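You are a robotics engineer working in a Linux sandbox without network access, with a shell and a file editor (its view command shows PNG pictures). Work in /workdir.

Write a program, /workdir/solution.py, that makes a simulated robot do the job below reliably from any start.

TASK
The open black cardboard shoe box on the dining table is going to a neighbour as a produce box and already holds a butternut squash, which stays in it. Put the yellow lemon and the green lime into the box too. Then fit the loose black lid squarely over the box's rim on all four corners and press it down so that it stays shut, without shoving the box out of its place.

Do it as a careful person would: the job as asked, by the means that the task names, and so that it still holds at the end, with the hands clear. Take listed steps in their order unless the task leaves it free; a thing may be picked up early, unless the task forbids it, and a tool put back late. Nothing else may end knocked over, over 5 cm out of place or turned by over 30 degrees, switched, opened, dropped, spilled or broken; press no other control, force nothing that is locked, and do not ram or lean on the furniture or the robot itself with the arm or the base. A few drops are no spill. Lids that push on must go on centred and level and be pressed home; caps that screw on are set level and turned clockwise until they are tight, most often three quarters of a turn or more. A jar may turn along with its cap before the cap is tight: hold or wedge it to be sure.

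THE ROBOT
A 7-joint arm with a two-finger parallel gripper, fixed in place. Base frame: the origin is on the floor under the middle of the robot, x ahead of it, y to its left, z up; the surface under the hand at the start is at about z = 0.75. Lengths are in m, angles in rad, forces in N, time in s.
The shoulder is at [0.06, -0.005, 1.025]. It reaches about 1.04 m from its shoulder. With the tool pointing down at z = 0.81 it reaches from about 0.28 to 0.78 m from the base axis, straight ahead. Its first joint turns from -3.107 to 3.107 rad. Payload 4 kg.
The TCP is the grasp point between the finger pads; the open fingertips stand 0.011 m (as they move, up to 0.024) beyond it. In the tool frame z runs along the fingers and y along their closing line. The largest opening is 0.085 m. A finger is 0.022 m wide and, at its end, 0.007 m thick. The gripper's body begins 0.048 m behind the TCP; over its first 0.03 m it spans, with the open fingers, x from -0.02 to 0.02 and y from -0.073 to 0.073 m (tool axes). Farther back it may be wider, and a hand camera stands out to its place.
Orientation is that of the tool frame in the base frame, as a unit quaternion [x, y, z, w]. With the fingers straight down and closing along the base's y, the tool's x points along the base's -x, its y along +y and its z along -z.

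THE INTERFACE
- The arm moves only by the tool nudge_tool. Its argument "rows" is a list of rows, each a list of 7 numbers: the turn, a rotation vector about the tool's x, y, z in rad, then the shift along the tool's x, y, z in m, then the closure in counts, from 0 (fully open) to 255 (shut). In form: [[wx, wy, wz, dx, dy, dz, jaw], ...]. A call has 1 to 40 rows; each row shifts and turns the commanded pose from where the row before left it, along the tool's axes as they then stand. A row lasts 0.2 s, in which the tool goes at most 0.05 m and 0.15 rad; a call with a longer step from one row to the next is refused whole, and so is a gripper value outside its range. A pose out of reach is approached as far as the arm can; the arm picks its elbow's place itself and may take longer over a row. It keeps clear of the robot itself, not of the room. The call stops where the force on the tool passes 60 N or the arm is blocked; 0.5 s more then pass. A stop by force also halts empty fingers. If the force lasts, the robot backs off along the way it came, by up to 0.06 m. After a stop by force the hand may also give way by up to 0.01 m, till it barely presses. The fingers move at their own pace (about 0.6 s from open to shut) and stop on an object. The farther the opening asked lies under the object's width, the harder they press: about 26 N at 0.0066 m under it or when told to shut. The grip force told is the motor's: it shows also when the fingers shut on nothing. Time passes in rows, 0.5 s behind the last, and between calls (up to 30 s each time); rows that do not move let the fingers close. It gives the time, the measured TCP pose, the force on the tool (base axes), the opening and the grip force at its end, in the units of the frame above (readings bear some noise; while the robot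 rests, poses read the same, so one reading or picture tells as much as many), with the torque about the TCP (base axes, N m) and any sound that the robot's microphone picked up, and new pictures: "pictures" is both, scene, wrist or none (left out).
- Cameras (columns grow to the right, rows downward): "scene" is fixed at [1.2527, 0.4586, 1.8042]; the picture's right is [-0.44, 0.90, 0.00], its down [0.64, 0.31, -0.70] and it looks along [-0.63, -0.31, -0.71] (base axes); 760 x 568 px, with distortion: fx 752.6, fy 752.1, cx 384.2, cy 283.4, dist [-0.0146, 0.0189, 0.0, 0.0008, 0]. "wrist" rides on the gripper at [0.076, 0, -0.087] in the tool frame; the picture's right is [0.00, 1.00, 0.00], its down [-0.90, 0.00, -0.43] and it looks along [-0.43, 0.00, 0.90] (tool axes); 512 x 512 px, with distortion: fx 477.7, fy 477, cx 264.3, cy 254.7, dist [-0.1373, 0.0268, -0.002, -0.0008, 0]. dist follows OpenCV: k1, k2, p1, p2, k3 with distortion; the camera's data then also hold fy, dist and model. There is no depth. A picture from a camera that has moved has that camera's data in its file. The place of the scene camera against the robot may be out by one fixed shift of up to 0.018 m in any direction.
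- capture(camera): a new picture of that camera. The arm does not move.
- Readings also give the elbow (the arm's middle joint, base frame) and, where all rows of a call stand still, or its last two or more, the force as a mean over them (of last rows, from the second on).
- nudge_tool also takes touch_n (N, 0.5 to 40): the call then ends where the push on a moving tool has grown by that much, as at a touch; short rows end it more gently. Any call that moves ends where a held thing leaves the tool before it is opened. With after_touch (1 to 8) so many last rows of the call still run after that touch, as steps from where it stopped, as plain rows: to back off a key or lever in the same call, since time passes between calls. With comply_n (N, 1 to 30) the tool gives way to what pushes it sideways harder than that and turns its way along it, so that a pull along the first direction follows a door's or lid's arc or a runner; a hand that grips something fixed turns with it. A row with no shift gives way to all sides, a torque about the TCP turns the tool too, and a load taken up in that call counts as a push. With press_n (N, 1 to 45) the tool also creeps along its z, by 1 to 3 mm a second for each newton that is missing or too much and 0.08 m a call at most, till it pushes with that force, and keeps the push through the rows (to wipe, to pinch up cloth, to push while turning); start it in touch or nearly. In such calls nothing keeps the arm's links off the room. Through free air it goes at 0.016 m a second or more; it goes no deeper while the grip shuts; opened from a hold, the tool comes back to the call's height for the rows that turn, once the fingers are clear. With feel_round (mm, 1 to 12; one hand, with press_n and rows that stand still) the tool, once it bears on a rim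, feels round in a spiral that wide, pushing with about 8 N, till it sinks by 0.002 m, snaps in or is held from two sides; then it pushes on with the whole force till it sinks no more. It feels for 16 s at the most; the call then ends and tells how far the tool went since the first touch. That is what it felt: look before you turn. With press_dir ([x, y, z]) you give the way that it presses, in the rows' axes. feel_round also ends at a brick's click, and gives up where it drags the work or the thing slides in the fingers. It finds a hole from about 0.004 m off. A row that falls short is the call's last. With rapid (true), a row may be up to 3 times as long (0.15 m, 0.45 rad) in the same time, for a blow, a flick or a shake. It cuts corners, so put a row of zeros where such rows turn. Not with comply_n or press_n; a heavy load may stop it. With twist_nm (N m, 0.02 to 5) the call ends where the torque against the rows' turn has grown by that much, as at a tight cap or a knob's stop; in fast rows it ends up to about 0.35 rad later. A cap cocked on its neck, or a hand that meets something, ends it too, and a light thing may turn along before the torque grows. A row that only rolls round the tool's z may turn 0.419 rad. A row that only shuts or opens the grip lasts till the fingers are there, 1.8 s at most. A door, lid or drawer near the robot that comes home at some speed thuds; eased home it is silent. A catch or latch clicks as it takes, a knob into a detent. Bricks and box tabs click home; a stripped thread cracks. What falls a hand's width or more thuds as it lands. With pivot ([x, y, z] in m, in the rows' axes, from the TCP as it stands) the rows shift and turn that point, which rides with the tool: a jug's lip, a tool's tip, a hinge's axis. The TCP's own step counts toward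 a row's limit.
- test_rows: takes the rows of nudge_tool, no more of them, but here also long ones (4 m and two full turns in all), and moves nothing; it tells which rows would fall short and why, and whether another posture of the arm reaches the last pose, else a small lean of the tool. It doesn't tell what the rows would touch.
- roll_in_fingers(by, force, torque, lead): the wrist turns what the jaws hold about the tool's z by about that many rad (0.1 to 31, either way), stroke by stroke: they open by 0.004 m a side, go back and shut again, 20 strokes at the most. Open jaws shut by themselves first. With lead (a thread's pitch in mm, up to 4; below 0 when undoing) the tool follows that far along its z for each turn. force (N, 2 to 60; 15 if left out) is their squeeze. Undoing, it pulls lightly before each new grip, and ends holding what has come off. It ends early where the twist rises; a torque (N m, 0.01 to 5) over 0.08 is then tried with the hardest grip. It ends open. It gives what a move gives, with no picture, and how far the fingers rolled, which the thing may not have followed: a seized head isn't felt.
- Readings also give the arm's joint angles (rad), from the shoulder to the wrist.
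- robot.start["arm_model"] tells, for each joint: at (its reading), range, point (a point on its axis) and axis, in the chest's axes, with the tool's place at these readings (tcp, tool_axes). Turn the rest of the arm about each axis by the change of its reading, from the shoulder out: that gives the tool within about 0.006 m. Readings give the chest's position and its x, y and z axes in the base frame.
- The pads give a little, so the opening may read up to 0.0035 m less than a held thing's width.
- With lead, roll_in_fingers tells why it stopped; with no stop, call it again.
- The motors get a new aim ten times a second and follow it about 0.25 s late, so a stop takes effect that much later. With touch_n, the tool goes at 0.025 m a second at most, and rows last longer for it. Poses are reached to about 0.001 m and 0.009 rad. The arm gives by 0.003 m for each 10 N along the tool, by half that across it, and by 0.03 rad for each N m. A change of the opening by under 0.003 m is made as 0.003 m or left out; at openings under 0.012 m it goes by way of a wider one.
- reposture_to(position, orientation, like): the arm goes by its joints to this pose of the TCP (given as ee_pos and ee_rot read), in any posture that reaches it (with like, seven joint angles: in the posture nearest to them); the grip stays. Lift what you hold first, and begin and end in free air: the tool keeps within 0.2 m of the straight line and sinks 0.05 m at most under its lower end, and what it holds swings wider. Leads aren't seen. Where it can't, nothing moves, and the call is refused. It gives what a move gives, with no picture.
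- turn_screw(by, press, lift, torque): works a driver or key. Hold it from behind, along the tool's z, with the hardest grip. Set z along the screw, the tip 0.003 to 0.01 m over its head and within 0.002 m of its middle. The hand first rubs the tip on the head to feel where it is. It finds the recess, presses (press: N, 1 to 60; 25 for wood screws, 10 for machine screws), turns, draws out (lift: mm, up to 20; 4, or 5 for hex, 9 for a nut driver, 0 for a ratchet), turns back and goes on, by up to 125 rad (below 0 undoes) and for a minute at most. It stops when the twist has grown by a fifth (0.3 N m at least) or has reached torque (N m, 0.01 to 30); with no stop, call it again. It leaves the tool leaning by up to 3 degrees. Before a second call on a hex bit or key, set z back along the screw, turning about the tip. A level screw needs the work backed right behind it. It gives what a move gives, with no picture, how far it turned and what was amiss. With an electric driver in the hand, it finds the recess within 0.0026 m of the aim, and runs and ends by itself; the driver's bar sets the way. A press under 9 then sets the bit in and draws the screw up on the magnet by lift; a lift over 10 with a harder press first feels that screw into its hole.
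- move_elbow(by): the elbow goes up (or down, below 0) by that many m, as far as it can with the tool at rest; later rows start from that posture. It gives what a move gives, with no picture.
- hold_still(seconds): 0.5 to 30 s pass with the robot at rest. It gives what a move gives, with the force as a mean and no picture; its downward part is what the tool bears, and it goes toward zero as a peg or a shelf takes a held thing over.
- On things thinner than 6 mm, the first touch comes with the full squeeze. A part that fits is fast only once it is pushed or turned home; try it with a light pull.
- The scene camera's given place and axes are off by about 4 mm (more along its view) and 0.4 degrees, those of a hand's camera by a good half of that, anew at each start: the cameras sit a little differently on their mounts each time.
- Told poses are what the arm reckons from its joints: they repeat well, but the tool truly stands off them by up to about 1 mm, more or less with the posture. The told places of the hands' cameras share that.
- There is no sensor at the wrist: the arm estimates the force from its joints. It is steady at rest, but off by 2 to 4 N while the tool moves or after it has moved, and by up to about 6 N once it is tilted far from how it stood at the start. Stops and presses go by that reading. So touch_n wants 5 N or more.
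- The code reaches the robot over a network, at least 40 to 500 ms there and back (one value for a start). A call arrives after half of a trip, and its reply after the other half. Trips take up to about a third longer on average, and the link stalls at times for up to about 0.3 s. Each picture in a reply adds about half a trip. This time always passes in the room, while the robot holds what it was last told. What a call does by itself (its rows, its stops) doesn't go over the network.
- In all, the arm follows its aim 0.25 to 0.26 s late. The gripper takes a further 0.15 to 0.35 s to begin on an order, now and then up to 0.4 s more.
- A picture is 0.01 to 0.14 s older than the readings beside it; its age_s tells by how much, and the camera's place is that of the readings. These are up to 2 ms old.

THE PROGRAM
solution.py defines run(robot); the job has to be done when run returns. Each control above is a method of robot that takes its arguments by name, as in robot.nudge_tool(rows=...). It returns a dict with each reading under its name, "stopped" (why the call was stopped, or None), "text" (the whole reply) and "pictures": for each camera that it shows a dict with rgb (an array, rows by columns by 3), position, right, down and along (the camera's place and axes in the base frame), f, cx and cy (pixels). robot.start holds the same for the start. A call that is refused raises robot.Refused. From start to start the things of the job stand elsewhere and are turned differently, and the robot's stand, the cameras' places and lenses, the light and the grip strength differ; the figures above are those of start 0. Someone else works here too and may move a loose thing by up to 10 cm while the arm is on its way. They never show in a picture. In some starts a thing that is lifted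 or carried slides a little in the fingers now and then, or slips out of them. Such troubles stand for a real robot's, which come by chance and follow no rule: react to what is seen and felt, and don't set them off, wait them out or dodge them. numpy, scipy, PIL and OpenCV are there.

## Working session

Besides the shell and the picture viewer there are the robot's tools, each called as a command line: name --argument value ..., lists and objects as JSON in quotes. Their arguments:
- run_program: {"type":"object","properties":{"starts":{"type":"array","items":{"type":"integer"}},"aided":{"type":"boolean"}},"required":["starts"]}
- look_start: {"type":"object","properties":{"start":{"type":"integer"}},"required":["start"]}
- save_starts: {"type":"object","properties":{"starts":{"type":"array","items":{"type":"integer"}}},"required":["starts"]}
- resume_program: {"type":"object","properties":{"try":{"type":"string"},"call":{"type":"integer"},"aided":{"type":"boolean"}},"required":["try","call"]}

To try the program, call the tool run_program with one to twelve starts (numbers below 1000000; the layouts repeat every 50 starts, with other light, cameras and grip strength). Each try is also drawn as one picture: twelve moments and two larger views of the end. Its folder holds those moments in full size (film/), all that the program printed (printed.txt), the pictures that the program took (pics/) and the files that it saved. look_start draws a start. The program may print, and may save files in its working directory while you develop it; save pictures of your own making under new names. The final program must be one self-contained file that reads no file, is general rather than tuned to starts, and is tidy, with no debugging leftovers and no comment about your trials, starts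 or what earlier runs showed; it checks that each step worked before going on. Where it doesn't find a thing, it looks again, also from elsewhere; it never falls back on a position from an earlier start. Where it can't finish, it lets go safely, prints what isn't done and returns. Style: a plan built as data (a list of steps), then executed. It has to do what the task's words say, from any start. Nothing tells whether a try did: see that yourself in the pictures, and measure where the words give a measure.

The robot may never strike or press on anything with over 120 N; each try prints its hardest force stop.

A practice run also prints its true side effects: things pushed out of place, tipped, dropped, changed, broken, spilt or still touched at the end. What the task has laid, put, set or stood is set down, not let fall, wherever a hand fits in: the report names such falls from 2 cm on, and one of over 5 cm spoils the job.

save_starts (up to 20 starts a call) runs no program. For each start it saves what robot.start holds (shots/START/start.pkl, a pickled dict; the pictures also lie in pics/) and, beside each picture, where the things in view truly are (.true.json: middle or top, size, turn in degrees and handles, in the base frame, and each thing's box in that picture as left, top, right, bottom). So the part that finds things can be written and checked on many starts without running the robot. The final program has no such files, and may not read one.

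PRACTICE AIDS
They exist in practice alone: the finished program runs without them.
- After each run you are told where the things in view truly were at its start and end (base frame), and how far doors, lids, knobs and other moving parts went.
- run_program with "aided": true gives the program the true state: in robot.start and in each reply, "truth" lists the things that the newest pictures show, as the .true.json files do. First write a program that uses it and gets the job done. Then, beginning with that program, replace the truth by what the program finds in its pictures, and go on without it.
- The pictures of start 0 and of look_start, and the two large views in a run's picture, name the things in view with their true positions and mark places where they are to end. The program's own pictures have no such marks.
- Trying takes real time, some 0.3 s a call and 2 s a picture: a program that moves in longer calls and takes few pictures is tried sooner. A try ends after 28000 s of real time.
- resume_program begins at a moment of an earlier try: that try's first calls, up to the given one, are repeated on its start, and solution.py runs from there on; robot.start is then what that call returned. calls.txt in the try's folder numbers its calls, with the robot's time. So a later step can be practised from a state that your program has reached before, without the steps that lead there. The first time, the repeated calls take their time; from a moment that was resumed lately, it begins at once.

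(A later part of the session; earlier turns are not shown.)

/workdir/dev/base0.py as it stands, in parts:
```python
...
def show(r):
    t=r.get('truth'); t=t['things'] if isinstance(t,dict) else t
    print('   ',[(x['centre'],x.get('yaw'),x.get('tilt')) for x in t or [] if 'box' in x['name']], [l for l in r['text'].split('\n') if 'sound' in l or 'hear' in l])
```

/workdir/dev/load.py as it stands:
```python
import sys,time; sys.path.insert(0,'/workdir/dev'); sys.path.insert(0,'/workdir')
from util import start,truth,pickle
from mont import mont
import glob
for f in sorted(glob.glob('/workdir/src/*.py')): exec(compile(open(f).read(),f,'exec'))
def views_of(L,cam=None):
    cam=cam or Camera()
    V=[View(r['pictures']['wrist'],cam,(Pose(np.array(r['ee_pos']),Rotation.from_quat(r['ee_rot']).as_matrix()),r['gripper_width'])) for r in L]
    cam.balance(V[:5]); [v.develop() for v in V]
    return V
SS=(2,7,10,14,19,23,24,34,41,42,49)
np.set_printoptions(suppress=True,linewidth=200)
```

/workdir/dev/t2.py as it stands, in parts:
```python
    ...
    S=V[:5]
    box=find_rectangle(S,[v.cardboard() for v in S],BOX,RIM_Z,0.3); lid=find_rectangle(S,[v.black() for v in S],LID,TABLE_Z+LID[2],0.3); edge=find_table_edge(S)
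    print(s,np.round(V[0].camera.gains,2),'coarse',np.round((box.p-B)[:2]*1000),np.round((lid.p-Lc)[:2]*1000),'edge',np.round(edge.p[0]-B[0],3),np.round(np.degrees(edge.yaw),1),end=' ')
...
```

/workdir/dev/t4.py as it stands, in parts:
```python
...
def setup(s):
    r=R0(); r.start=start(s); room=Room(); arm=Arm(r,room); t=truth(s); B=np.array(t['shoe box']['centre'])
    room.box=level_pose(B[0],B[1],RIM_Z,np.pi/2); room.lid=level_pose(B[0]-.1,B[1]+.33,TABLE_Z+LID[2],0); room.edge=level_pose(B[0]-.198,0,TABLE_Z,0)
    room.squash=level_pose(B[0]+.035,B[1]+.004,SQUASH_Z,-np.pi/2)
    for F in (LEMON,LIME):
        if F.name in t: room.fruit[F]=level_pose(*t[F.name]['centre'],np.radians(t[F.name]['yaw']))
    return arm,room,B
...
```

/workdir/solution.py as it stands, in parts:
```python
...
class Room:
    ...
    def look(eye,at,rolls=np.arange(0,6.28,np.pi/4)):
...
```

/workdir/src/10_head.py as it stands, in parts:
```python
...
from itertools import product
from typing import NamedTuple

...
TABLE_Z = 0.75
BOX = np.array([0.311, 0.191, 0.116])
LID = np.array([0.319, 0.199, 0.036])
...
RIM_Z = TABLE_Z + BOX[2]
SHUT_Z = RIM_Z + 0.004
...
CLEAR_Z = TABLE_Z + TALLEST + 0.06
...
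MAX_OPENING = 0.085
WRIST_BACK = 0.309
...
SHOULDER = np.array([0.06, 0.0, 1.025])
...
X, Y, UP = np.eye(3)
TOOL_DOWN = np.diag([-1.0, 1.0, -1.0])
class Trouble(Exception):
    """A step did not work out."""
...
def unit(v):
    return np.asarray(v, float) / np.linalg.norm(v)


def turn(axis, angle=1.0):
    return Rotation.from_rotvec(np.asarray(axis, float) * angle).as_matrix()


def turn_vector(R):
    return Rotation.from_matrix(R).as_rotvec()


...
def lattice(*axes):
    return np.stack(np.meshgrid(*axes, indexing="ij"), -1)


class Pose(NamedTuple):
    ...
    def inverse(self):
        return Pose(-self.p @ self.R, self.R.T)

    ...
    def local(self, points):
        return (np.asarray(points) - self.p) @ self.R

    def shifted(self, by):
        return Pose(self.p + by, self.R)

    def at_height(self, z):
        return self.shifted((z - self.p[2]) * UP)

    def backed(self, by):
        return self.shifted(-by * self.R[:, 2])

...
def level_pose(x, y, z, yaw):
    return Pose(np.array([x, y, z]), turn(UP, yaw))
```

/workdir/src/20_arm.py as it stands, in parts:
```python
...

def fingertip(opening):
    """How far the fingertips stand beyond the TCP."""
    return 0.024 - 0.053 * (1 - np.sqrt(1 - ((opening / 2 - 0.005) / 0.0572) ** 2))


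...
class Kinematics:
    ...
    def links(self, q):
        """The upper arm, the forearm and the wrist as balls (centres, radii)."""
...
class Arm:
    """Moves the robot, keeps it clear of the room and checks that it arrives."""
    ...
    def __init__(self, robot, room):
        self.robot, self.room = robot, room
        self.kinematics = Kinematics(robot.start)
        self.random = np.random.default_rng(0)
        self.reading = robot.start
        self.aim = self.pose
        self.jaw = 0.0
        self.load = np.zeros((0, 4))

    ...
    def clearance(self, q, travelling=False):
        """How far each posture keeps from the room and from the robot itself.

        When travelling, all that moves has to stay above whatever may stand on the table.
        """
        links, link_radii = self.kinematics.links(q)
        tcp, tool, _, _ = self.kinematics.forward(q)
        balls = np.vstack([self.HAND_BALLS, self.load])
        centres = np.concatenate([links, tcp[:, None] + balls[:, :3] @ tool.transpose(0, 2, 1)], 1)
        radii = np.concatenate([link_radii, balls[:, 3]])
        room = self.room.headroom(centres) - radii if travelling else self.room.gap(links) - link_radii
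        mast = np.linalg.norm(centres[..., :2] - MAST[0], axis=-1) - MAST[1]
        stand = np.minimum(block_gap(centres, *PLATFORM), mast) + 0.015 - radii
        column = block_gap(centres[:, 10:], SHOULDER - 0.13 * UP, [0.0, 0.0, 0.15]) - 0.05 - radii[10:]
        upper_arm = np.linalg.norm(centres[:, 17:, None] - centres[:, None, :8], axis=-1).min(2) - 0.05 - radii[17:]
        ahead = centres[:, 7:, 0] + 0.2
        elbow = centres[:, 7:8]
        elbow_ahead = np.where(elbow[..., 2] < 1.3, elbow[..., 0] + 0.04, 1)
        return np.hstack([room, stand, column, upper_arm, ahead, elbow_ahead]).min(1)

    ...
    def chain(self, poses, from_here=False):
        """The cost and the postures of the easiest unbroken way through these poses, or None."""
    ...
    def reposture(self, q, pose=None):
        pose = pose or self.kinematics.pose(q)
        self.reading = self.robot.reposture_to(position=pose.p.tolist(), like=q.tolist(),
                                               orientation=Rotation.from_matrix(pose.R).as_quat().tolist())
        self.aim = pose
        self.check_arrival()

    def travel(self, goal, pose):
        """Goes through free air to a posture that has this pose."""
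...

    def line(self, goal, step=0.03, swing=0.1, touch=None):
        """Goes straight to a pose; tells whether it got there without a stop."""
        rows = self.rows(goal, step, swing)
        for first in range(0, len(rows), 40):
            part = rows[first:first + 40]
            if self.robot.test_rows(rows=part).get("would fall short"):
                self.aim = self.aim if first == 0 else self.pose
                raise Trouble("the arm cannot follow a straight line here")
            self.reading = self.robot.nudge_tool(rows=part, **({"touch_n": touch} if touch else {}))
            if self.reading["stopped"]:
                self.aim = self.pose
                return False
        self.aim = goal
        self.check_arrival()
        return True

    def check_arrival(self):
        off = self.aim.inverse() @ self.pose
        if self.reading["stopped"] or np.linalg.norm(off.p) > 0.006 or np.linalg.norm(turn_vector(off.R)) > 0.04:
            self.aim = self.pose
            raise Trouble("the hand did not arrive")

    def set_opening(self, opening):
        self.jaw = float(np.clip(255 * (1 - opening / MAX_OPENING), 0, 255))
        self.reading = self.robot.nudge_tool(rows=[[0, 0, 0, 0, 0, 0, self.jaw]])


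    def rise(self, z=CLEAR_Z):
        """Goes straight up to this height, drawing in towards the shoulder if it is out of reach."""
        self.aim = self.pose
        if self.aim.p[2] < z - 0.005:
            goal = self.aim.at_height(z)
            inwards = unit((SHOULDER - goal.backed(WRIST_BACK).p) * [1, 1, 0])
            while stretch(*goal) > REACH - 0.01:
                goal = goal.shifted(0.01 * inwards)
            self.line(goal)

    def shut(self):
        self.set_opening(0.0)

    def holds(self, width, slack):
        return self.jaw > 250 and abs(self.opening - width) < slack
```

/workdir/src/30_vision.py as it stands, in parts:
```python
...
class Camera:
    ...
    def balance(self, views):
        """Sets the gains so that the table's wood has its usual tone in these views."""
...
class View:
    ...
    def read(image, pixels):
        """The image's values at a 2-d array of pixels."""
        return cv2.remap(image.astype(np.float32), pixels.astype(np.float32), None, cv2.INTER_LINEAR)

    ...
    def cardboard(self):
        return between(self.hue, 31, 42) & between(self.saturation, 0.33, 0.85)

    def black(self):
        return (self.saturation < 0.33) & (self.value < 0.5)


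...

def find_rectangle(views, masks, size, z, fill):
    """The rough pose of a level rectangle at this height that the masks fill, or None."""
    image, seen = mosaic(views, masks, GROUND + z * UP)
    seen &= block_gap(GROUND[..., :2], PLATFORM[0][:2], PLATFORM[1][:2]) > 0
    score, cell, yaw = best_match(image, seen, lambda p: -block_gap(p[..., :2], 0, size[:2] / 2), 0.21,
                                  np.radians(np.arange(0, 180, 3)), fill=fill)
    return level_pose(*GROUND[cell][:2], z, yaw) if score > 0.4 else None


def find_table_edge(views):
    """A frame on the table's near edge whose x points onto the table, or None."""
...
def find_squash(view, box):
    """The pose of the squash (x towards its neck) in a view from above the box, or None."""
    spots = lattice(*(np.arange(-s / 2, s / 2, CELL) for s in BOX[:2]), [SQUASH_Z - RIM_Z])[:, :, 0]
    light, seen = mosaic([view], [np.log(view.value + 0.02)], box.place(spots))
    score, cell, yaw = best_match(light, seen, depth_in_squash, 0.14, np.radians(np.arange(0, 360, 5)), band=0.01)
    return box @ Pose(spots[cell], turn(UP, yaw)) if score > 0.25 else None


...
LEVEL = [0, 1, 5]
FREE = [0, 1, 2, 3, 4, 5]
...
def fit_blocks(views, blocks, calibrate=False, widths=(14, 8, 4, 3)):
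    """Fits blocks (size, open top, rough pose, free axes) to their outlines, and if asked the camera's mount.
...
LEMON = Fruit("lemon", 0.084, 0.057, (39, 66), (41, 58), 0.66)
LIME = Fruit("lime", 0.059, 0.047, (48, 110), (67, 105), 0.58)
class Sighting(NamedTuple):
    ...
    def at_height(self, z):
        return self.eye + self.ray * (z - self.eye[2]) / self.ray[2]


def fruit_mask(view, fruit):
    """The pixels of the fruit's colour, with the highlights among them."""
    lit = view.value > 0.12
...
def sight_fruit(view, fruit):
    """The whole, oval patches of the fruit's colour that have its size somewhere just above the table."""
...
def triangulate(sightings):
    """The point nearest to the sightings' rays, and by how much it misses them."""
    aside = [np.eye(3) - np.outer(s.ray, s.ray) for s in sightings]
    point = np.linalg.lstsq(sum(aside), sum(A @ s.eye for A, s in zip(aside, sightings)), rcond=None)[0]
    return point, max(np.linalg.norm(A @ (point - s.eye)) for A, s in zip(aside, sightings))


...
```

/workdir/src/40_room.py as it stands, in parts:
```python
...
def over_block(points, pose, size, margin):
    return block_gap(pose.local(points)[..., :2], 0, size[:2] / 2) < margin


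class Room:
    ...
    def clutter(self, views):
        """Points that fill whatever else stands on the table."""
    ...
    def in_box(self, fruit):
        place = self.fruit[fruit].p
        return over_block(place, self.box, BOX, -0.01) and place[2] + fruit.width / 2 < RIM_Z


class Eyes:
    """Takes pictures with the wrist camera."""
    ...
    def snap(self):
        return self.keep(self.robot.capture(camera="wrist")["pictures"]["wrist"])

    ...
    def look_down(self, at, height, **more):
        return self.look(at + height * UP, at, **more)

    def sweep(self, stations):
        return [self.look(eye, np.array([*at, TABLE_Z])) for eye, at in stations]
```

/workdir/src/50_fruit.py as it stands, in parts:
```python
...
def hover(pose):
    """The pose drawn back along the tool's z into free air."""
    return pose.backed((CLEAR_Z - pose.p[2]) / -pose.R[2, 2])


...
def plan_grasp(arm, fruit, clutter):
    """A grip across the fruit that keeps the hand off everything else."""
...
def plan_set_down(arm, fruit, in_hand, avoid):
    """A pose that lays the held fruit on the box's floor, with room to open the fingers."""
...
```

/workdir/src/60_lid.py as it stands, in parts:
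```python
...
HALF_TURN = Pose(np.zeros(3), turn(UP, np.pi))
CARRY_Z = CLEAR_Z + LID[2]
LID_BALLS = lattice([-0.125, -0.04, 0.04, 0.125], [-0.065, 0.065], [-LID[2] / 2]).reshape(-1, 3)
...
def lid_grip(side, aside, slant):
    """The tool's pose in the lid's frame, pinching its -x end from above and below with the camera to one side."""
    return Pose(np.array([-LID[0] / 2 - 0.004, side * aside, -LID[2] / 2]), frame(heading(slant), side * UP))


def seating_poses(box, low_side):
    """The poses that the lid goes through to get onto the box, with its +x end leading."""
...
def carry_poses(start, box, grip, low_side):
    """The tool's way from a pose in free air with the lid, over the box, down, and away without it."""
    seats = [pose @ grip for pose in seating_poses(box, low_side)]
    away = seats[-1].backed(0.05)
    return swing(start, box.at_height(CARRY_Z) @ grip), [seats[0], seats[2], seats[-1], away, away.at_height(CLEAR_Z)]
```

```bash
cd /workdir; cat > dev/t6.py <<'E'
exec(open('dev/t4.py').read().split("def cyl")[0])
for s,side,aside,slant in ((34,1,.04,-20),(23,1,.04,-10),(23,-1,.04,-20),(49,1,.04,10)):
    arm,room,B=setup(s); lid=room.lid
    grip=lid_grip(side,aside,np.radians(slant))
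    g=lid@grip; pre=g.backed(0.035); up=lid.at_height(CARRY_Z)@grip
    a,b=carry_poses(up,room.box,grip,side); P=[pre.at_height(up.p[2]),pre.at_height(.88),pre,g,g.at_height(.88),up]+a+b
    for n in range(len(P),5,-1):
        w=arm.chain(P[:n])
        if w: break
    print(s,side,slant,n,len(P))
    for p,q in list(zip(P,w[1]))[2::2]: print('  ',np.round(p.p,2),np.round(q,2),np.round(arm.clearance(q),3),'elbow',np.round(arm.kinematics.links(q)[0][0,7],2),'wrist',np.round(p.backed(WRIST_BACK).p,2))
    print('   seat',np.round(arm.chain(a[-1:]+b)[1][0],2))
E
OMP_NUM_THREADS=1 python dev/t6.py
```

```text
34 1 -20 20 20
   [0.15 0.29 0.77] [ 1.72  1.52 -0.45  1.61 -2.13 -1.96  1.35] [0.025] elbow [0.   0.42 1.05] wrist [-0.14  0.4   0.77]
   [0.19 0.28 0.88] [ 1.69  1.23 -0.41  1.86 -2.19 -1.93  1.41] [0.033] elbow [0.02 0.39 1.17] wrist [-0.1   0.39  0.88]
   [0.34 0.37 1.  ] [ 1.51  0.89 -0.17  1.93 -1.74 -1.77  1.87] [0.065] elbow [0.09 0.32 1.29] wrist [0.04 0.42 1.  ]
   [0.61 0.39 1.  ] [ 0.84  0.88 -0.13  1.96 -0.76 -1.41  1.86] [0.143] elbow [0.28 0.24 1.29] wrist [0.31 0.34 1.  ]
   [0.74 0.25 1.  ] [ 0.18  0.88 -0.08  1.94  0.31 -1.24  1.54] [0.09] elbow [0.38 0.05 1.29] wrist [0.47 0.1  1.  ]
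   [0.69 0.03 1.  ] [-0.57  0.94 -0.18  1.75  1.42 -1.34  1.14] [0.086] elbow [ 0.34 -0.19  1.28] wrist [ 0.49 -0.21  1.  ]
   [ 0.41 -0.25  1.  ] [-1.39  1.16 -0.5   1.25  2.44 -1.89  0.74] [0.144] elbow [ 0.12 -0.38  1.2 ] wrist [ 0.3  -0.54  1.  ]
   [ 0.41 -0.25  0.91] [-1.43  1.32 -0.61  1.23  2.64 -1.73  0.89] [0.103] elbow [ 0.11 -0.4   1.13] wrist [ 0.31 -0.54  0.93]
   [ 0.39 -0.3   0.9 ] [-1.46  1.34 -0.64  1.07  2.72 -1.82  0.74] [0.11] elbow [ 0.1  -0.41  1.12] wrist [ 0.29 -0.58  0.94]
   seat [ 1.54 -1.3   2.22  1.29 -0.41  1.74 -2.63]
23 1 -10 20 20
   [0.15 0.39 0.77] [ 1.77  1.52 -0.4   1.45 -1.93 -2.01  1.59] [0.017] elbow [-0.02  0.41  1.05] wrist [-0.15  0.44  0.77]
   [0.19 0.38 0.88] [ 1.74  1.23 -0.33  1.7  -1.98 -1.95  1.66] [0.024] elbow [-0.    0.39  1.17] wrist [-0.12  0.43  0.88]
   [0.34 0.45 1.  ] [ 1.51  0.91 -0.18  1.83 -1.56 -1.72  1.97] [0.065] elbow [0.09 0.33 1.28] wrist [0.03 0.45 1.  ]
   [0.59 0.46 1.  ] [ 0.88  0.88 -0.14  1.94 -0.63 -1.36  1.85] [0.141] elbow [0.27 0.25 1.29] wrist [0.3  0.35 1.  ]
   [0.7  0.33 1.  ] [ 0.2   0.88 -0.17  1.95  0.42 -1.23  1.57] [0.086] elbow [0.38 0.06 1.29] wrist [0.46 0.13 1.  ]
   [0.65 0.11 1.  ] [-0.51  0.93 -0.25  1.8   1.5  -1.32  1.17] [0.086] elbow [ 0.35 -0.17  1.28] wrist [ 0.5  -0.15  1.  ]
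   [ 0.41 -0.15  1.  ] [-1.23  1.06 -0.42  1.47  2.44 -1.83  0.89] [0.145] elbow [ 0.18 -0.35  1.23] wrist [ 0.36 -0.46  1.  ]
   [ 0.41 -0.15  0.91] [-1.26  1.21 -0.49  1.46  2.59 -1.66  1.04] [0.107] elbow [ 0.17 -0.38  1.18] wrist [ 0.36 -0.45  0.93]
   [ 0.4 -0.2  0.9] [-1.29  1.22 -0.46  1.32  2.64 -1.75  0.91] [0.111] elbow [ 0.16 -0.38  1.17] wrist [ 0.35 -0.5   0.95]
   seat [ 1.63 -1.24  2.23  1.51 -0.41  1.64 -2.55]
23 -1 -20 19 20
   [0.15 0.31 0.77] [ 1.75  1.5  -0.39  1.55 -2.13 -1.95 -1.7 ] [0.02] elbow [-0.01  0.41  1.06] wrist [-0.14  0.42  0.77]
   [0.19 0.3  0.88] [ 1.7   1.22 -0.37  1.8  -2.17 -1.93 -1.66] [0.031] elbow [0.01 0.39 1.17] wrist [-0.1   0.41  0.88]
   [0.34 0.38 1.  ] [ 1.51  0.89 -0.17  1.9  -1.74 -1.77 -1.25] [0.064] elbow [0.08 0.33 1.29] wrist [0.03 0.43 1.  ]
   [0.59 0.4  1.  ] [ 0.93  0.87 -0.09  1.96 -0.82 -1.41 -1.3 ] [0.137] elbow [0.26 0.25 1.3 ] wrist [0.29 0.35 1.  ]
   [0.72 0.3  1.  ] [ 0.25  0.87 -0.13  1.96  0.2  -1.25 -1.53] [0.086] elbow [0.37 0.07 1.3 ] wrist [0.45 0.14 1.  ]
   [0.7 0.1 1. ] [-0.46  0.93 -0.24  1.81  1.28 -1.25 -1.91] [0.086] elbow [ 0.36 -0.15  1.28] wrist [ 0.5  -0.13  1.  ]
   [ 0.49 -0.15  1.  ] [-1.16  1.06 -0.38  1.46  2.25 -1.71 -2.28] [0.145] elbow [ 0.2  -0.34  1.23] wrist [ 0.38 -0.44  1.  ]
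   [ 0.49 -0.15  0.91] [-1.17  1.16 -0.42  1.46  2.39 -1.53 -2.29] [0.115] elbow [ 0.2  -0.36  1.2 ] wrist [ 0.38 -0.44  0.95]
   [ 0.47 -0.2   0.9 ] [-1.25  1.22 -0.46  1.33  2.47 -1.61 -2.25] [0.11] elbow [ 0.18 -0.37  1.17] wrist [ 0.37 -0.48  0.94]
   seat [ 1.61 -1.38  1.98  1.49 -0.32  1.36  0.39]
49 1 10 20 20
   [0.15 0.47 0.77] [ 1.77  1.51 -0.41  1.52 -1.57 -1.98  1.68] [0.017] elbow [-0.02  0.41  1.05] wrist [-0.15  0.42  0.77]
   [0.19 0.48 0.88] [ 1.73  1.23 -0.36  1.72 -1.61 -1.92  1.76] [0.027] elbow [0.   0.39 1.17] wrist [-0.12  0.43  0.88]
   [0.31 0.55 1.  ] [ 1.49  0.92 -0.27  1.85 -1.24 -1.66  2.  ] [0.069] elbow [0.09 0.33 1.28] wrist [0.02 0.45 1.  ]
   [0.5  0.57 1.  ] [ 0.98  0.88 -0.12  1.94 -0.37 -1.3   1.78] [0.132] elbow [0.24 0.27 1.29] wrist [0.26 0.37 1.  ]
   [0.59 0.46 1.  ] [ 0.4   0.87 -0.1   1.96  0.61 -1.27  1.45] [0.086] elbow [0.36 0.12 1.3 ] wrist [0.43 0.19 1.  ]
   [0.57 0.25 1.  ] [-0.33  0.94 -0.31  1.81  1.65 -1.33  1.15] [0.087] elbow [ 0.38 -0.12  1.28] wrist [ 0.51 -0.06  1.  ]
   [ 0.41 -0.05  1.  ] [-0.98  1.06 -0.44  1.5   2.52 -1.86  0.9 ] [0.146] elbow [ 0.26 -0.31  1.23] wrist [ 0.46 -0.36  1.  ]
   [ 0.41 -0.05  0.91] [-0.98  1.17 -0.47  1.49  2.65 -1.68  1.03] [0.112] elbow [ 0.27 -0.32  1.19] wrist [ 0.47 -0.35  0.95]
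   [ 0.42 -0.1   0.9 ] [-1.01  1.22 -0.47  1.33  2.7  -1.79  0.88] [0.111] elbow [ 0.26 -0.34  1.17] wrist [ 0.47 -0.4   0.95]
   seat [ 1.86 -1.29  2.12  1.54 -0.3   1.66 -2.62]
```

View /workdir/shots/34/pics/000_scene.png

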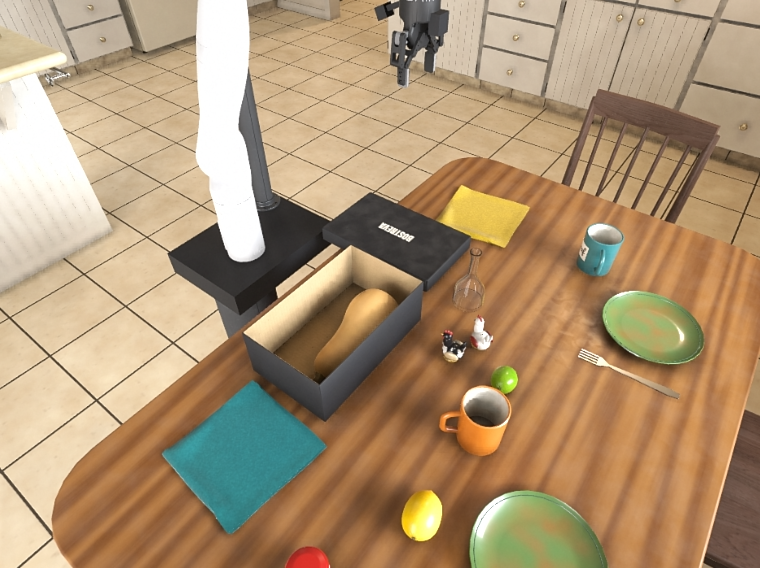

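```bash
cd /workdir; python - <<'E'
s=open('src/20_arm.py').read()
s=s.replace("ahead = centres[:, 7:, 0] + 0.2\n","ahead = centres[:, 7:, 0] + 0.27\n").replace("elbow[..., 0] + 0.04","elbow[..., 0] + 0.09")
old=s[s.index('    def line('):s.index('    def set_opening')]
new='''    def line(self, goal, step=0.03, swing=0.1, touch=None):
        """Goes straight to a pose. With touch, a push of so many N ends the move; it tells whether one did."""
        for _ in range(2):
            rows = self.rows(goal, step, swing)
            for first in range(0, len(rows), 40):
                part = rows[first:first + 40]
                if self.robot.test_rows(rows=part).get("would fall short"):
                    raise Trouble("the arm cannot follow a straight line here")
                self.nudge(part, **({"touch_n": touch} if touch else {}))
                if self.reading["stopped"] and touch:
                    return True
                self.check_stop()
            if self.arrived(goal):
                return False
        raise Trouble("the hand did not arrive")

    def nudge(self, rows, **options):
        self.reading = self.robot.nudge_tool(rows=rows, **options)
        self.aim = self.pose

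    def arrived(self, goal):
        off = goal.inverse() @ self.pose
        there = np.linalg.norm(off.p) < 0.005 and np.linalg.norm(turn_vector(off.R)) < 0.03
        self.aim = goal if there else self.pose
        return there

    def check_stop(self):
        if self.reading["stopped"]:
            raise Trouble(f"the arm was stopped ({self.reading['stopped']})")

'''
s=s.replace(old,new)
s=s.replace('''        self.aim = pose
        self.check_arrival()
''','''        arrived = self.arrived(pose)
        self.check_stop()
        if not arrived:
            raise Trouble("the arm did not arrive")
''')
s=s.replace('''        self.aim = self.pose
        if self.aim.p[2] < z - 0.005:''','''        if self.aim.p[2] < z - 0.005:''')
open('src/20_arm.py','w').write(s)

s=open('src/60_lid.py').read()
s+='''

class LidPlan(NamedTuple):
    cost: float
    lid: Pose
    box: Pose
    grip: Pose
    side: int
    posture: np.ndarray


def run_up(lid, grip):
    """The tool's way in to the lid: in free air, halfway down, before its end, and round it."""
    grasp = lid @ grip
    before = grasp.backed(0.04)
    return [before.at_height(CARRY_Z - LID[2] / 2), before.at_height(RIM_Z), before, grasp]


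def overhang(room, lid, grip):
    """How far the lower finger stays from the table's edge."""
    return -room.edge.local((lid @ grip).place([[x, 0, 0.024] for x in (-0.011, 0.011)]))[:, 0].max()


def plan_lid(arm):
    """The easiest way to pinch an end of the lid that overhangs the table and carry it onto the box."""
    room, plans = arm.room, []
    ends = product([room.box, room.box @ HALF_TURN], [room.lid, room.lid @ HALF_TURN])
    for slant, (box, lid), side in product(np.radians([0, -10, -20, 10, -30, 20, -40]), list(ends), (1, -1)):
        grip = lid_grip(side, 0.04, slant)
        if overhang(room, lid, grip) < 0.008 or len(plans) >= 4:
            continue
        way_in = run_up(lid, grip)
        lifted = way_in[-1].at_height(way_in[0].p[2])
        way = arm.chain(way_in + [way_in[-1].at_height(RIM_Z), lifted] + sum(carry_poses(lifted, box, grip, side), []))
        if way:
            plans.append(LidPlan(way[0] + 8 * abs(slant), lid, box, grip, side, way[1][0]))
    if not plans:
        raise Trouble("no end of the lid can be taken and carried to the box")
    return min(plans, key=lambda plan: plan.cost)
'''
open('src/60_lid.py','w').write(s)
E
cat > src/70_steps.py <<'E'


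# ---------------------------------------------------------------------------------------------
# The steps
# ---------------------------------------------------------------------------------------------

TOUCH_N = 7.0


class Job:
    """The robot's parts, and what it has to undo if a step breaks off."""

    def __init__(self, robot):
        self.room = Room()
        self.arm = Arm(robot, self.room)
        self.eyes = Eyes(robot, self.arm)
        self.way_out = []
        self.put_back = None
        self.snapped = False

    def back_out(self):
        while self.way_out:
            self.arm.line(self.way_out.pop(0))
        self.arm.rise()

    def let_go(self):
        """Returns what is still held to where it was taken from, and brings the open hand into free air."""
        put_back, self.put_back = self.put_back, None
        if put_back and self.arm.opening > 0.02:
            put_back()
        self.arm.load = NO_LOAD
        self.back_out()
        self.arm.set_opening(MAX_OPENING)


def survey(job):
    """Finds the table's edge, the box, the squash and the lid, and calibrates the camera on them."""
    room, eyes = job.room, job.eyes
    for stations in (Eyes.SWEEP, Eyes.WIDER_SWEEP):
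        eyes.sweep(stations)
        eyes.camera.balance(eyes.views)
        edge = find_table_edge(eyes.views)
        box = find_rectangle(eyes.views, [view.cardboard() for view in eyes.views], BOX, RIM_Z)
        lid = find_rectangle(eyes.views, [view.black() for view in eyes.views], LID, TABLE_Z + LID[2])
        if edge and box and lid:
            break
    else:
        raise Trouble("the table's edge, the box or the lid is not to be seen")
    eyes.look_down(lid.p, 0.40)
    above = [eyes.look_down(box.p, 0.38, rolls=box.yaw + side + np.array([0, -0.3, 0.3]))
             for side in (np.pi / 2, -np.pi / 2)]
    (box, lid), shares = fit_blocks(eyes.views, [(BOX, True, box, LEVEL), (LID, False, lid, LEVEL)], calibrate=True)
    if shares.min() < 0.45:
        raise Trouble("the outlines of the box and the lid do not fit")
    room.edge, room.box, room.lid = edge, box, lid
    room.squash = find_squash(above[0], box) or find_squash(above[1], box)


def surveyed(job):
    return job.room.squash is not None


def look_closely(job, fruit, rough, from_all_sides):
    """The pose of the fruit that lies about there, from a view from above and views from the sides, or None."""
    radial = unit((rough - SHOULDER) * [1, 1, 0])
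    sides = [0.24 * Y - 0.04 * X, -0.24 * Y - 0.04 * X, -0.2 * radial]
    if over_block(rough, job.room.box, BOX, 0):
        sides = [side * 0.1 * job.room.box.R[:, 0] for side in (1, -1, 0.4)]
    sightings = []
    for i, offset in enumerate([-0.02 * radial] + sides):
        view = job.eyes.look(rough + offset + 0.35 * UP, rough)
        seen = [s for s in sight_fruit(view, fruit) if s.misses(rough) < (0.04 if sightings else 0.16)]
        if seen:
            sightings.append(min(seen, key=lambda s: s.misses(rough)))
            rough = sightings[0].at_height(rough[2]) if len(sightings) == 1 else triangulate(sightings)[0]
        elif i == 1 and not sightings:
            return None
        if len(sightings) >= 2 and (i >= 2 or not from_all_sides):
            place, miss = triangulate(sightings)
            if miss > 0.008:
                return None
            top = min(sightings, key=lambda s: s.ray[2])
            z = TABLE_Z + fruit.width / 2
            z = z if place[2] < z + 0.012 else place[2]
            return level_pose(*top.at_height(z), np.arctan2(top.long_axis[1], top.long_axis[0]))
    return None


def locate(job, fruit, from_all_sides=True):
    """Finds a fruit: where it was last, where earlier pictures show it, or else by sweeping the table again."""
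    room, eyes = job.room, job.eyes
    tried, seen_up_to = [], 0
    for stations in ([], Eyes.SWEEP[::-1], Eyes.WIDER_SWEEP):
        eyes.sweep(stations)
        views, seen_up_to = eyes.views[seen_up_to:][-8:], len(eyes.views)
        places = [s.at_height(TABLE_Z + fruit.width / 2) for view in views[::-1] for s in sight_fruit(view, fruit)]
        if fruit in room.fruit:
            places.insert(0, room.fruit.pop(fruit).p)
        for rough in places:
            if all(np.linalg.norm(rough - place) > 0.05 for place in tried):
                tried.append(rough)
                pose = look_closely(job, fruit, rough, from_all_sides)
                if pose:
                    room.fruit[fruit] = pose
                    return
        tried = []
    raise Trouble(f"the {fruit.name} is not to be seen")


def aim_again(job, fruit):
    """Looks at the fruit from where the hand is; tells by how much the grip has to be shifted."""
    lying = job.room.fruit[fruit]
    seen = sight_fruit(job.eyes.snap(), fruit)
    if not seen:
        raise Trouble(f"the {fruit.name} is no longer under the hand")
    shift = min(seen, key=lambda s: s.misses(lying.p)).at_height(lying.p[2]) - lying.p
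    job.room.fruit[fruit] = lying.shifted(shift)
    if np.linalg.norm(shift) > 0.012:
        raise Trouble(f"the {fruit.name} has moved")
    return shift


def pick(job, fruit):
    """Takes a fruit and lifts it into free air; gives its pose in the hand."""
    arm, room = job.arm, job.room
    grasp, posture = plan_grasp(arm, fruit, room.clutter(job.eyes.views))
    above = hover(grasp)
    arm.travel(posture, above)
    arm.set_opening(fruit.opening)
    aim_again(job, fruit)
    job.way_out = [above]
    arm.line(grasp.backed(0.07))
    grasp = grasp.shifted(aim_again(job, fruit))
    arm.line(grasp.backed(0.045))
    if arm.line(grasp, step=0.005, touch=TOUCH_N) and np.linalg.norm(arm.pose.p - grasp.p) > 0.008:
        raise Trouble(f"the hand met something on its way to the {fruit.name}")
    arm.shut()
    if not fruit.width - 0.015 < arm.opening < fruit.length + 0.004:
        arm.set_opening(fruit.opening)
        raise Trouble(f"the fingers missed the {fruit.name}")

    def put_back():
        job.back_out()
        arm.travel(posture, above)
        job.way_out = [above]
        lower_and_release(job, grasp)

    job.put_back = put_back
    in_hand = arm.aim.inverse() @ room.fruit[fruit]
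    in_hand = Pose(in_hand.p * [1, 0, 1], in_hand.R)
    arm.load = np.array([[*in_hand.p, fruit.length / 2]])
    arm.line(grasp.backed(0.03), step=0.01)
    job.back_out()
    return in_hand


def lower_and_release(job, goal, at_most=np.inf):
    """Lowers a held fruit till it bears and opens the fingers, unless it bears more than so far above the goal."""
    arm = job.arm
    arm.line(goal.backed(0.09), step=0.025)
    arm.line(goal.backed(-0.004), step=0.005, touch=TOUCH_N)
    if arm.opening < 0.02:
        raise Trouble("the fruit has slipped out")
    if arm.pose.p[2] - goal.p[2] > at_most:
        return False
    arm.set_opening(min(arm.opening + RELEASE, MAX_OPENING))
    job.put_back, arm.load = None, NO_LOAD
    arm.line(arm.aim.backed(0.05), step=0.012)
    return True


def put_in_box(job, fruit):
    arm, room = job.arm, job.room
    locate(job, fruit)
    if room.in_box(fruit):
        return
    in_hand, blocked = pick(job, fruit), []
    for at_most in (0.016, 0.016, 0.03):
        goal, posture = plan_set_down(arm, fruit, in_hand, blocked)
        arm.travel(posture, hover(goal))
        job.way_out = [hover(goal)]
        room.fruit[fruit] = goal @ in_hand
        released = lower_and_release(job, goal, at_most)
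        job.back_out()
        if released:
            arm.set_opening(MAX_OPENING)
            return
        blocked.append(goal.p)
    raise Trouble(f"the {fruit.name} does not get down to the box's floor")


def lies_in_box(job, fruit):
    locate(job, fruit, from_all_sides=False)
    return job.room.in_box(fruit)


def measure_lid(job):
    """Finds the lid on the table afresh."""
    room, eyes = job.room, job.eyes
    views = []
    for stations in ([], Eyes.SWEEP, Eyes.WIDER_SWEEP):
        views += eyes.sweep(stations) or [eyes.look_down(room.lid.p, 0.50)]
        lid = find_rectangle(views, [view.black() for view in views], LID, TABLE_Z + LID[2])
        if lid:
            (lid,), share = fit_blocks([eyes.look_down(lid.p, 0.40), views[0]], [(LID, False, lid, LEVEL)])
            if share[0] > 0.45:
                room.lid = lid
                return
    raise Trouble("the lid is not to be seen on the table")


def measure_box(job):
    """Checks the open box's place from above."""
    room = job.room
    (box,), share = fit_blocks([job.eyes.look_down(room.box.p, 0.38)], [(BOX, True, room.box, LEVEL)],
                               widths=(30, 14, 8, 4, 3))
    if share[0] < 0.45:
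        raise Trouble("the box's rim is not where it was")
    room.box = box


def lay_lid(job):
    """Pinches the lid by its overhanging end, carries it to the box and hangs it over the rim."""
    arm, room, eyes = job.arm, job.room, job.eyes
    measure_box(job)
    measure_lid(job)
    plan = plan_lid(arm)
    above, _, before, grasp = run_up(plan.lid, plan.grip)
    arm.travel(plan.posture, above)
    job.way_out = [above]
    arm.line(before)
    eyes.snap()
    job.way_out = [before, above]
    arm.line(grasp, step=0.01)
    eyes.snap()
    arm.shut()
    if not arm.holds(LID[2], 0.005):
        arm.set_opening(MAX_OPENING)
        raise Trouble("the fingers missed the lid")
    eyes.snap()
    grip = plan.grip
    arm.load = np.column_stack([grip.local(LID_BALLS), np.full(len(LID_BALLS), 0.03)])
    room.lid, job.way_out = None, []
    arm.line(grasp.at_height(grasp.p[2] + 0.02), step=0.005)
    arm.line(grasp.at_height(above.p[2]), step=0.02)
    eyes.snap()
    carry, landing = carry_poses(arm.aim, plan.box, grip, plan.side)
    way = arm.chain(carry + landing, from_here=True)
    if not way:
        raise Trouble("the arm finds no way to the box with the lid")
    for pose, posture in zip(carry, way[1]):
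        arm.reposture(posture, pose)
    seats = seating_poses(plan.box, plan.side)
    arm.line(seats[0] @ grip, step=0.015, swing=0.03)
    eyes.snap()
    for seat in seats[1:]:
        arm.line(seat @ grip, step=0.004, swing=0.02)
    arm.set_opening(arm.opening + 0.004)
    arm.load, room.lid = NO_LOAD, seats[-1]
    arm.line(arm.aim.backed(0.03), step=0.002)
    arm.line(arm.aim.backed(0.02))
    arm.rise()
    arm.set_opening(MAX_OPENING)


def see_lid_on_box(job):
    """The lid's pose on the box, however it is tilted, or None."""
    room = job.room
    views = [job.eyes.look_down(room.box.p, 0.44)]
    fits = []
    for pitch, roll in ((0, 0), (6, 0), (-6, 0), (0, 9), (0, -9)):
        tilt = np.radians([roll, pitch, 0])
        guess = room.box @ Pose((SHUT_Z - RIM_Z + 0.016 * bool(pitch or roll)) * UP, turn(tilt))
        (lid,), share = fit_blocks(views, [(LID, False, guess, FREE)], widths=(30, 14, 8, 4, 3))
        fits.append((share[0], lid))
    share, lid = max(fits, key=lambda fit: fit[0])
    if share < 0.45:
        return None
    room.lid = lid
    return lid


def lid_is_on_box(job):
    return see_lid_on_box(job) is not None


def corner_heights(lid):
    """How far the lid's four corners are above where they are when it is shut."""
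    return lid.place(lattice([-0.5, 0.5], [-0.5, 0.5], [0.0]).reshape(-1, 3) * LID)[:, 2] - SHUT_Z


def sits_square(lid):
    heights = corner_heights(lid)
    return heights.max() < 0.012 and np.ptp(heights) < 0.010


def point_down(job, poses_for, yaw):
    """Shuts the fingers and brings them, pointing down or nearly, above the first of the poses for the best axes."""
    arm = job.arm
    for lean in (0.0, 0.2, 0.4):
        options = []
        for quarter in range(4):
            axes = turn(UP, yaw + quarter * np.pi / 2) @ TOOL_DOWN
            outwards = unit((poses_for(axes)[0].p - SHOULDER) * [1, 1, 0])
            poses = poses_for(turn(np.cross(outwards, UP), lean) @ axes)
            way = arm.chain([poses[0].at_height(CLEAR_Z)] + poses)
            if way:
                options.append((way[0], way[1][0], poses))
        if options:
            _, posture, poses = min(options, key=lambda option: option[0])
            arm.travel(posture, poses[0].at_height(CLEAR_Z))
            arm.shut()
            return poses
    raise Trouble("the place is out of reach")


def square_lid(job):
    """Nudges the side of the lid that sticks out, so that the opposite skirt drops over the rim."""
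    arm, room = job.arm, job.room
    lid = room.lid
    if sits_square(lid):
        return
    off = room.box.inverse() @ lid
    outs = [side * np.eye(3)[axis] for axis in (0, 1) for side in (1, -1)]
    out = max(outs, key=lambda out: (off.p - (off.R @ out)[2] * out * LID * 0.2) @ out)
    edge = lid.place(out * LID / 2)
    outwards = unit(lid.R @ out * [1, 1, 0])
    stroke = np.clip(off.p @ out + 0.002, 0.006, 0.03)

    def poses_for(axes):
        touching = edge + np.abs(outwards @ axes[:, :2]) @ [0.011, 0.008] * outwards + 0.004 * UP
        return [Pose(touching + by * outwards, axes) for by in (0.014, -stroke)]

    beside, pushed = point_down(job, poses_for, lid.yaw)
    job.way_out = [beside, beside.at_height(CLEAR_Z)]
    arm.line(beside.shifted(0.04 * UP))
    if arm.line(beside, step=0.005, touch=TOUCH_N):
        raise Trouble("the fingers landed on something beside the lid")
    arm.line(pushed, step=0.002)
    job.back_out()
    arm.set_opening(MAX_OPENING)


def lid_is_square(job):
    lid = see_lid_on_box(job)
    return lid is not None and sits_square(lid)


def press_lid(job):
    """Presses the middle of the lid till it snaps home."""
    arm, lid = job.arm, job.room.lid
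    on_top, = point_down(job, lambda axes: [Pose(lid.p, axes).backed(fingertip(0))], lid.yaw)
    job.way_out = [on_top.at_height(CLEAR_Z)]
    arm.line(on_top.shifted(0.015 * UP))
    if not arm.line(on_top.shifted(-0.012 * UP), step=0.003, touch=TOUCH_N):
        raise Trouble("the fingers did not meet the lid")
    for force in (35, 45):
        arm.nudge([[0, 0, 0, 0, 0, 0, arm.jaw]] * 15, press_n=force)
        job.snapped |= "snap" in arm.reading["text"]
        if job.snapped:
            break
    job.back_out()
    arm.set_opening(MAX_OPENING)


def lid_is_shut(job):
    return lid_is_square(job) and job.snapped


# ---------------------------------------------------------------------------------------------
# The plan
# ---------------------------------------------------------------------------------------------

class Step(NamedTuple):
    goal: str
    action: Callable
    check: Callable
    things: tuple = ()
    tries: int = 4


PLAN = [
    Step("find the box, the squash and the lid", survey, surveyed, tries=3),
    Step("put the lemon into the box", put_in_box, lies_in_box, (LEMON,), tries=6),
    Step("put the lime into the box", put_in_box, lies_in_box, (LIME,), tries=6),
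    Step("lay the lid on the box", lay_lid, lid_is_on_box),
    Step("fit the lid over all four corners", square_lid, lid_is_square, tries=6),
    Step("press the lid shut", press_lid, lid_is_shut, tries=3),
]


def carry_out(job, step):
    """Does a step till its check passes; tells whether it did."""
    for _ in range(step.tries):
        try:
            step.action(job, *step.things)
            if step.check(job, *step.things):
                return True
        except (Trouble, job.arm.robot.Refused) as trouble:
            print(f"{step.goal}: {trouble}")
            job.let_go()
    return False


def run(robot):
    job = Job(robot)
    for i, step in enumerate(PLAN):
        if not carry_out(job, step):
            print("Not done:", "; ".join(left.goal for left in PLAN[i:]))
            return
    print("The lemon and the lime are in the box, and its lid is shut.")
E
python - <<'E'
import re
def sub(f,a,b):
    s=open('/workdir/src/'+f).read(); assert a in s,(f,a); open('/workdir/src/'+f,'w').write(s.replace(a,b))
sub('10_head.py','import NamedTuple','import Callable, NamedTuple')
sub('20_arm.py','self.load = np.zeros((0, 4))','self.load = NO_LOAD')
sub('20_arm.py','def fingertip(opening)','NO_LOAD = np.zeros((0, 4))\n\n\ndef fingertip(opening)')
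sub('30_vision.py','def find_rectangle(views, masks, size, z, fill):','def find_rectangle(views, masks, size, z):')
sub('30_vision.py','fill=fill)\n    return level','fill=0.3)\n    return level')
sub('30_vision.py','''/ self.ray[2]
''','''/ self.ray[2]

    def misses(self, point):
        return np.linalg.norm(np.cross(point - self.eye, self.ray))
''')
E
cat > dev/hook.py <<'E'


# ---- dev hook
import pickle, time, traceback
_LOG=[]; _run=run; _carry=carry_out; _last={}
def _note(*a):
    with open('notes.txt','a') as f: print(*a,file=f)
class _Spy:
    def __init__(s,r): s._r=r; s.start=r.start; s.Refused=r.Refused; s.n=0
    def __getattr__(s,n):
        def f(**k):
            s.n+=1
            try: r=getattr(s._r,n)(**k)
            except s.Refused as e: _note(s.n,n,'REFUSED',str(e)[:200]); raise
            if n=='test_rows':
                if r.get('would fall short') or 'tr' not in _last: _last['tr']=1; _note(s.n,'test',r['text'][:300].replace('\n',' | '),list(r))
                return r
            if n=='capture':
                _LOG.append({'n':s.n,'pictures':r['pictures'],'truth':r.get('truth'),**{x:s.last[x] for x in ('ee_pos','ee_rot','gripper_width')}})
                t=r.get('truth') or []; t=t['things'] if isinstance(t,dict) else t
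                for x in t:
                    v=np.array([*x['centre'],x['yaw']/1000,x.get('tilt',0)/1000])
                    if x['name'] not in _last or np.abs(v-_last[x['name']]).max()>0.0015: _note(s.n,'   T',x['name'],x['centre'],x['yaw'],x.get('tilt')); _last[x['name']]=v
                return r
            s.last=r
            heard=[l for l in r['text'].split('\n') if 'heard' in l]
            if r['stopped'] or heard or 'press_n' in k: _note(s.n,n,round(r['time_s']),np.round(r['ee_pos'],3),'w',r['gripper_width'],'F',r['contact_force'],r['stopped'],heard)
            return r
        return f
def _wrap(name,show):
    f=globals()[name]
    def g(*a,**k):
        r=f(*a,**k); _note(_SPY.n,name,show(r,*a)); return r
    globals()[name]=g
_P=lambda p:None if p is None else f'{np.round(p.p,4)} yaw {np.degrees(p.yaw):.1f} up {np.round(np.degrees(p.R[:2,2]),1)}'
_wrap('look_closely',lambda r,*a:(a[1].name,_P(r)))
_wrap('aim_again',lambda r,*a:np.round(r*1000,1))
_wrap('plan_grasp',lambda r,*a:(np.round(r[0].p,3),np.round(r[0].R[:,2],2),np.round(r[0].R[:,1],2)))
_wrap('plan_set_down',lambda r,*a:(np.round(r[0].p,3),np.round(r[0].R[:,2],2),'w',a[0].opening))
_wrap('plan_lid',lambda r,*a:(round(r.cost,1),r.side,np.round(r.grip.R[:,2],2),_P(r.lid),_P(r.box)))
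_wrap('see_lid_on_box',lambda r,*a:(_P(r),None if r is None else np.round(corner_heights(r)*1000)))
_wrap('survey',lambda r,j:(_P(j.room.box),_P(j.room.lid),_P(j.room.squash),np.round(j.eyes.camera.error*1000,1)))
def carry_out(job,step):
    global _JOB; _JOB=job
    r=_carry(job,step); _note(_SPY.n,'==',step.goal,r,round(job.arm.reading['time_s'])); return r
def run(robot):
    global _SPY; _SPY=_Spy(robot); _SPY.last=robot.start
    try: _run(_SPY)
    except Exception: print(traceback.format_exc()[-900:])
    finally: pickle.dump({'start':robot.start,'log':_LOG,'gains':_JOB.eyes.camera.gains,'error':_JOB.eyes.camera.error},open('log.pkl','wb'))
E
cat > build.sh <<'E'
#!/bin/sh
cd /workdir; if [ "$1" = final ]; then cat src/*.py > solution.py; else cat src/*.py dev/hook.py > solution.py; fi; python -c "import solution" && wc -l solution.py
E
chmod +x build.sh; ./build.sh; sed -i 's/,RIM_Z,0.3)/,RIM_Z)/; s/LID\[2\],0.3)/LID[2])/' dev/t2.py
```

```text
1571 solution.py
```

run_program --starts '[15]' --aided true

```text
start 15: the program ran to its end; ended at 14 s after 7 calls; force stops 0; side effects: none; picture: runs/012_start15/film.png
truly, at the start (base frame, m): lemon middle [0.79, 0.045, 0.778], turned -84.0 degrees; shoe box middle [0.6, 0.16, 0.808], turned -90.0 degrees; lime middle [0.772, 0.185, 0.773], turned -75.0 degrees; butternut squash middle [0.635, 0.158, 0.804], turned -90.0 degrees; box lid middle [0.5, 0.49, 0.768], turned 180.0 degrees
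truly, at the end (base frame, m): lemon middle [0.79, 0.045, 0.778], turned -84.0 degrees; shoe box middle [0.6, 0.16, 0.808], turned -90.0 degrees; lime middle [0.772, 0.185, 0.773], turned -75.0 degrees; dial middle [0.85, -0.2, 0.798], turned to 0.0 degrees (shut 0.0, open 355.0); napkin middle [0.62, -0.121, 0.752], its own corners [[0.73, -0.029, 0.751], [0.723, -0.028, 0.752], [0.725, -0.036, 0.753], [0.727, -0.039, 0.754]], 26% lying open; kitchen timer middle [0.85, -0.2, 0.767], turned 150.0 degrees
truly, parts that move: dial turns from 0 (shut) to 355 (open) degrees: 0 at the start, 0 to 0 on the way, 0 at the end
ut
    r=_carry(job,step); _note(_SPY.n,'==',step.goal,r,round(job.arm.reading['time_s'])); return r
  File "solution.py", line 1506, in carry_out
    step.action(job, *step.things)
    ~~~~~~~~~~~^^^^^^^^^^^^^^^^^^^
  File "solution.py", line 1150, in survey
    eyes.sweep(stations)
    ~~~~~~~~~~^^^^^^^^^^
  File "solution.py", line 877, in sweep
    return [self.look(eye, np.array([*at, TABLE_Z])) for eye, at in stations]
            ~~~~~~~~~^^^^^^^^^^^^^^^^^^^^^^^^^^^^^^^
  File "solution.py", line 869, in look
    return self.snap()
           ~~~~~~~~~^^
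  File "solution.py", line 857, in snap
    return self.keep(self.robot.capture(camera="wrist")["pictures"]["wrist"])
                     ~~~~~~~~~~~~~~~~~~^^^^^^^^^^^^^^^^
  File "solution.py", line 1543, in f
    v=np.array([*x['centre'],x['yaw']/1000,x.get('tilt',0)/1000])
                             ~^^^^^^^
KeyError: 'yaw'
```

```bash
cd /workdir; python - <<'E'
s=open('dev/hook.py').read()
s=s.replace("                for x in t:\n","                for x in t:\n                    if x['name'] not in ('lemon','lime','shoe box','box lid','butternut squash'): continue\n")
open('dev/hook.py','w').write(s)
E
./build.sh; wc -l src/*
```

```text
1572 solution.py
  112 src/10_head.py
  272 src/20_arm.py
  380 src/30_vision.py
  113 src/40_room.py
  141 src/50_fruit.py
   92 src/60_lid.py
  411 src/70_steps.py
 1521 total
```

run_program --starts '[15]' --aided true

```text
start 15: the program ran to its end; ended at 316 s after 186 calls; force stops 0; side effects: lime broken; picture: runs/013_start15/film.png
truly, at the start (base frame, m): lemon middle [0.79, 0.045, 0.778], turned -84.0 degrees; shoe box middle [0.6, 0.16, 0.808], turned -90.0 degrees; lime middle [0.772, 0.185, 0.773], turned -75.0 degrees; butternut squash middle [0.635, 0.158, 0.804], turned -90.0 degrees; box lid middle [0.5, 0.49, 0.768], turned 180.0 degrees
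truly, at the end (base frame, m): shoe box middle [0.601, 0.16, 0.808], turned -90.0 degrees; box lid middle [0.601, 0.16, 0.852], turned -90.0 degrees
truly, parts that move: dial turns from 0 (shut) to 355 (open) degrees: 0 at the start, 0 to 0 on the way, 0 at the end
The lemon and the lime are in the box, and its lid is shut.
```

```bash
cd /workdir; cut -c1-260 runs/013_start15/notes.txt
```

```text
3    T lemon [0.79, 0.045, 0.778] -84.0 0
3    T shoe box [0.6, 0.16, 0.808] -90.0 0
3    T lime [0.772, 0.185, 0.773] -75.0 0
10    T butternut squash [0.635, 0.158, 0.804] -90.0 0
12    T box lid [0.5, 0.49, 0.768] 180.0 0
18 == find the box, the squash and the lid True 40
25 look_closely ('lemon', '[0.7915 0.0397 0.7785] yaw 94.4 up [0. 0.]')
25 plan_grasp (array([0.791, 0.04 , 0.78 ]), array([ 0.14,  0.06, -0.99]), array([-0.99,  0.01, -0.14]))
29 aim_again [-0.5 -1.3  0. ]
30 test every row is in reach ['stopped', 'text', 'every row is in reach', 'truth', 'pictures']
32 aim_again [-0.1 -2.   0. ]
41 plan_set_down (array([0.554, 0.117, 0.784]), array([-0.18, -0.08, -0.98]), 'w', 0.0508)
47 nudge_tool 94 [0.555 0.118 0.789] w 0.0508 F [1.4, 0.5, 4.4] stopped in row 19: the force on the tool changed by as much as was asked; the commanded pose now lies on the row's line, as far along as the tool got []
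55    T lemon [0.55, 0.121, 0.782] -147.0 0
57 look_closely ('lemon', '[0.5492 0.1206 0.7785] yaw 30.9 up [0. 0.]')
57 == put the lemon into the box True 107
64 look_closely ('lime', '[0.7731 0.1824 0.7735] yaw 100.1 up [0. 0.]')
64 plan_grasp (array([0.772, 0.179, 0.785]), array([ 0.1 ,  0.27, -0.96]), array([ 0.61, -0.78, -0.15]))
68 aim_again [ 0.7 -0.5  0. ]
71 aim_again [ 0.2 -0.4  0. ]
80 plan_set_down (array([0.547, 0.223, 0.789]), array([-0.  ,  0.04, -1.  ]), 'w', 0.0456)
87 nudge_tool 160 [0.547 0.224 0.793] w 0.0456 F [0.2, 0.3, 3.8] stopped in row 19: the force on the tool changed by as much as was asked; the commanded pose now lies on the row's line, as far along as the tool got []
95    T lime [0.553, 0.23, 0.777] 65.0 1
98 look_closely ('lime', '[0.5567 0.2291 0.7735] yaw -117.7 up [0. 0.]')
98 == put the lime into the box True 175
104 plan_lid (np.float64(9.4), 1, array([1., 0., 0.]), '[0.5017 0.4892 0.786 ] yaw -0.2 up [0. 0.]', '[0.6011 0.1581 0.866 ] yaw 89.8 up [0. 0.]')
121    T box lid [0.5, 0.49, 0.998] 180.0 0
133    T box lid [0.591, 0.171, 0.939] -90.0 9
156    T box lid [0.6, 0.165, 0.867] -90.0 6
156 see_lid_on_box ('[0.6012 0.1663 0.8861] yaw 89.8 up [-0.1  6.4]', array([34., 34., -2., -2.]))
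156 == lay the lid on the box True 270
172    T box lid [0.6, 0.159, 0.853] -90.0 0
172 see_lid_on_box ('[0.6014 0.1582 0.8722] yaw 89.8 up [-0.3 -0.1]', array([2., 1., 3., 2.]))
172 == fit the lid over all four corners True 294
178 nudge_tool 304 [0.602 0.159 0.894] w 0.0 F [0.2, -0.2, 3.1] stopped in row 10: the force on the tool changed by as much as was asked; the commanded pose now lies on the row's line, as far along as the tool got []
179 nudge_tool 308 [0.602 0.159 0.893] w 0.0 F [-8.7, -3.3, 35.5] None ['heard: snap']
186    T lemon [0.552, 0.121, 0.782] -147.0 0
186 see_lid_on_box ('[0.6023 0.159  0.8711] yaw 89.8 up [-0.3 -0. ]', array([2., 1., 2., 1.]))
186 == press the lid shut True 315
```

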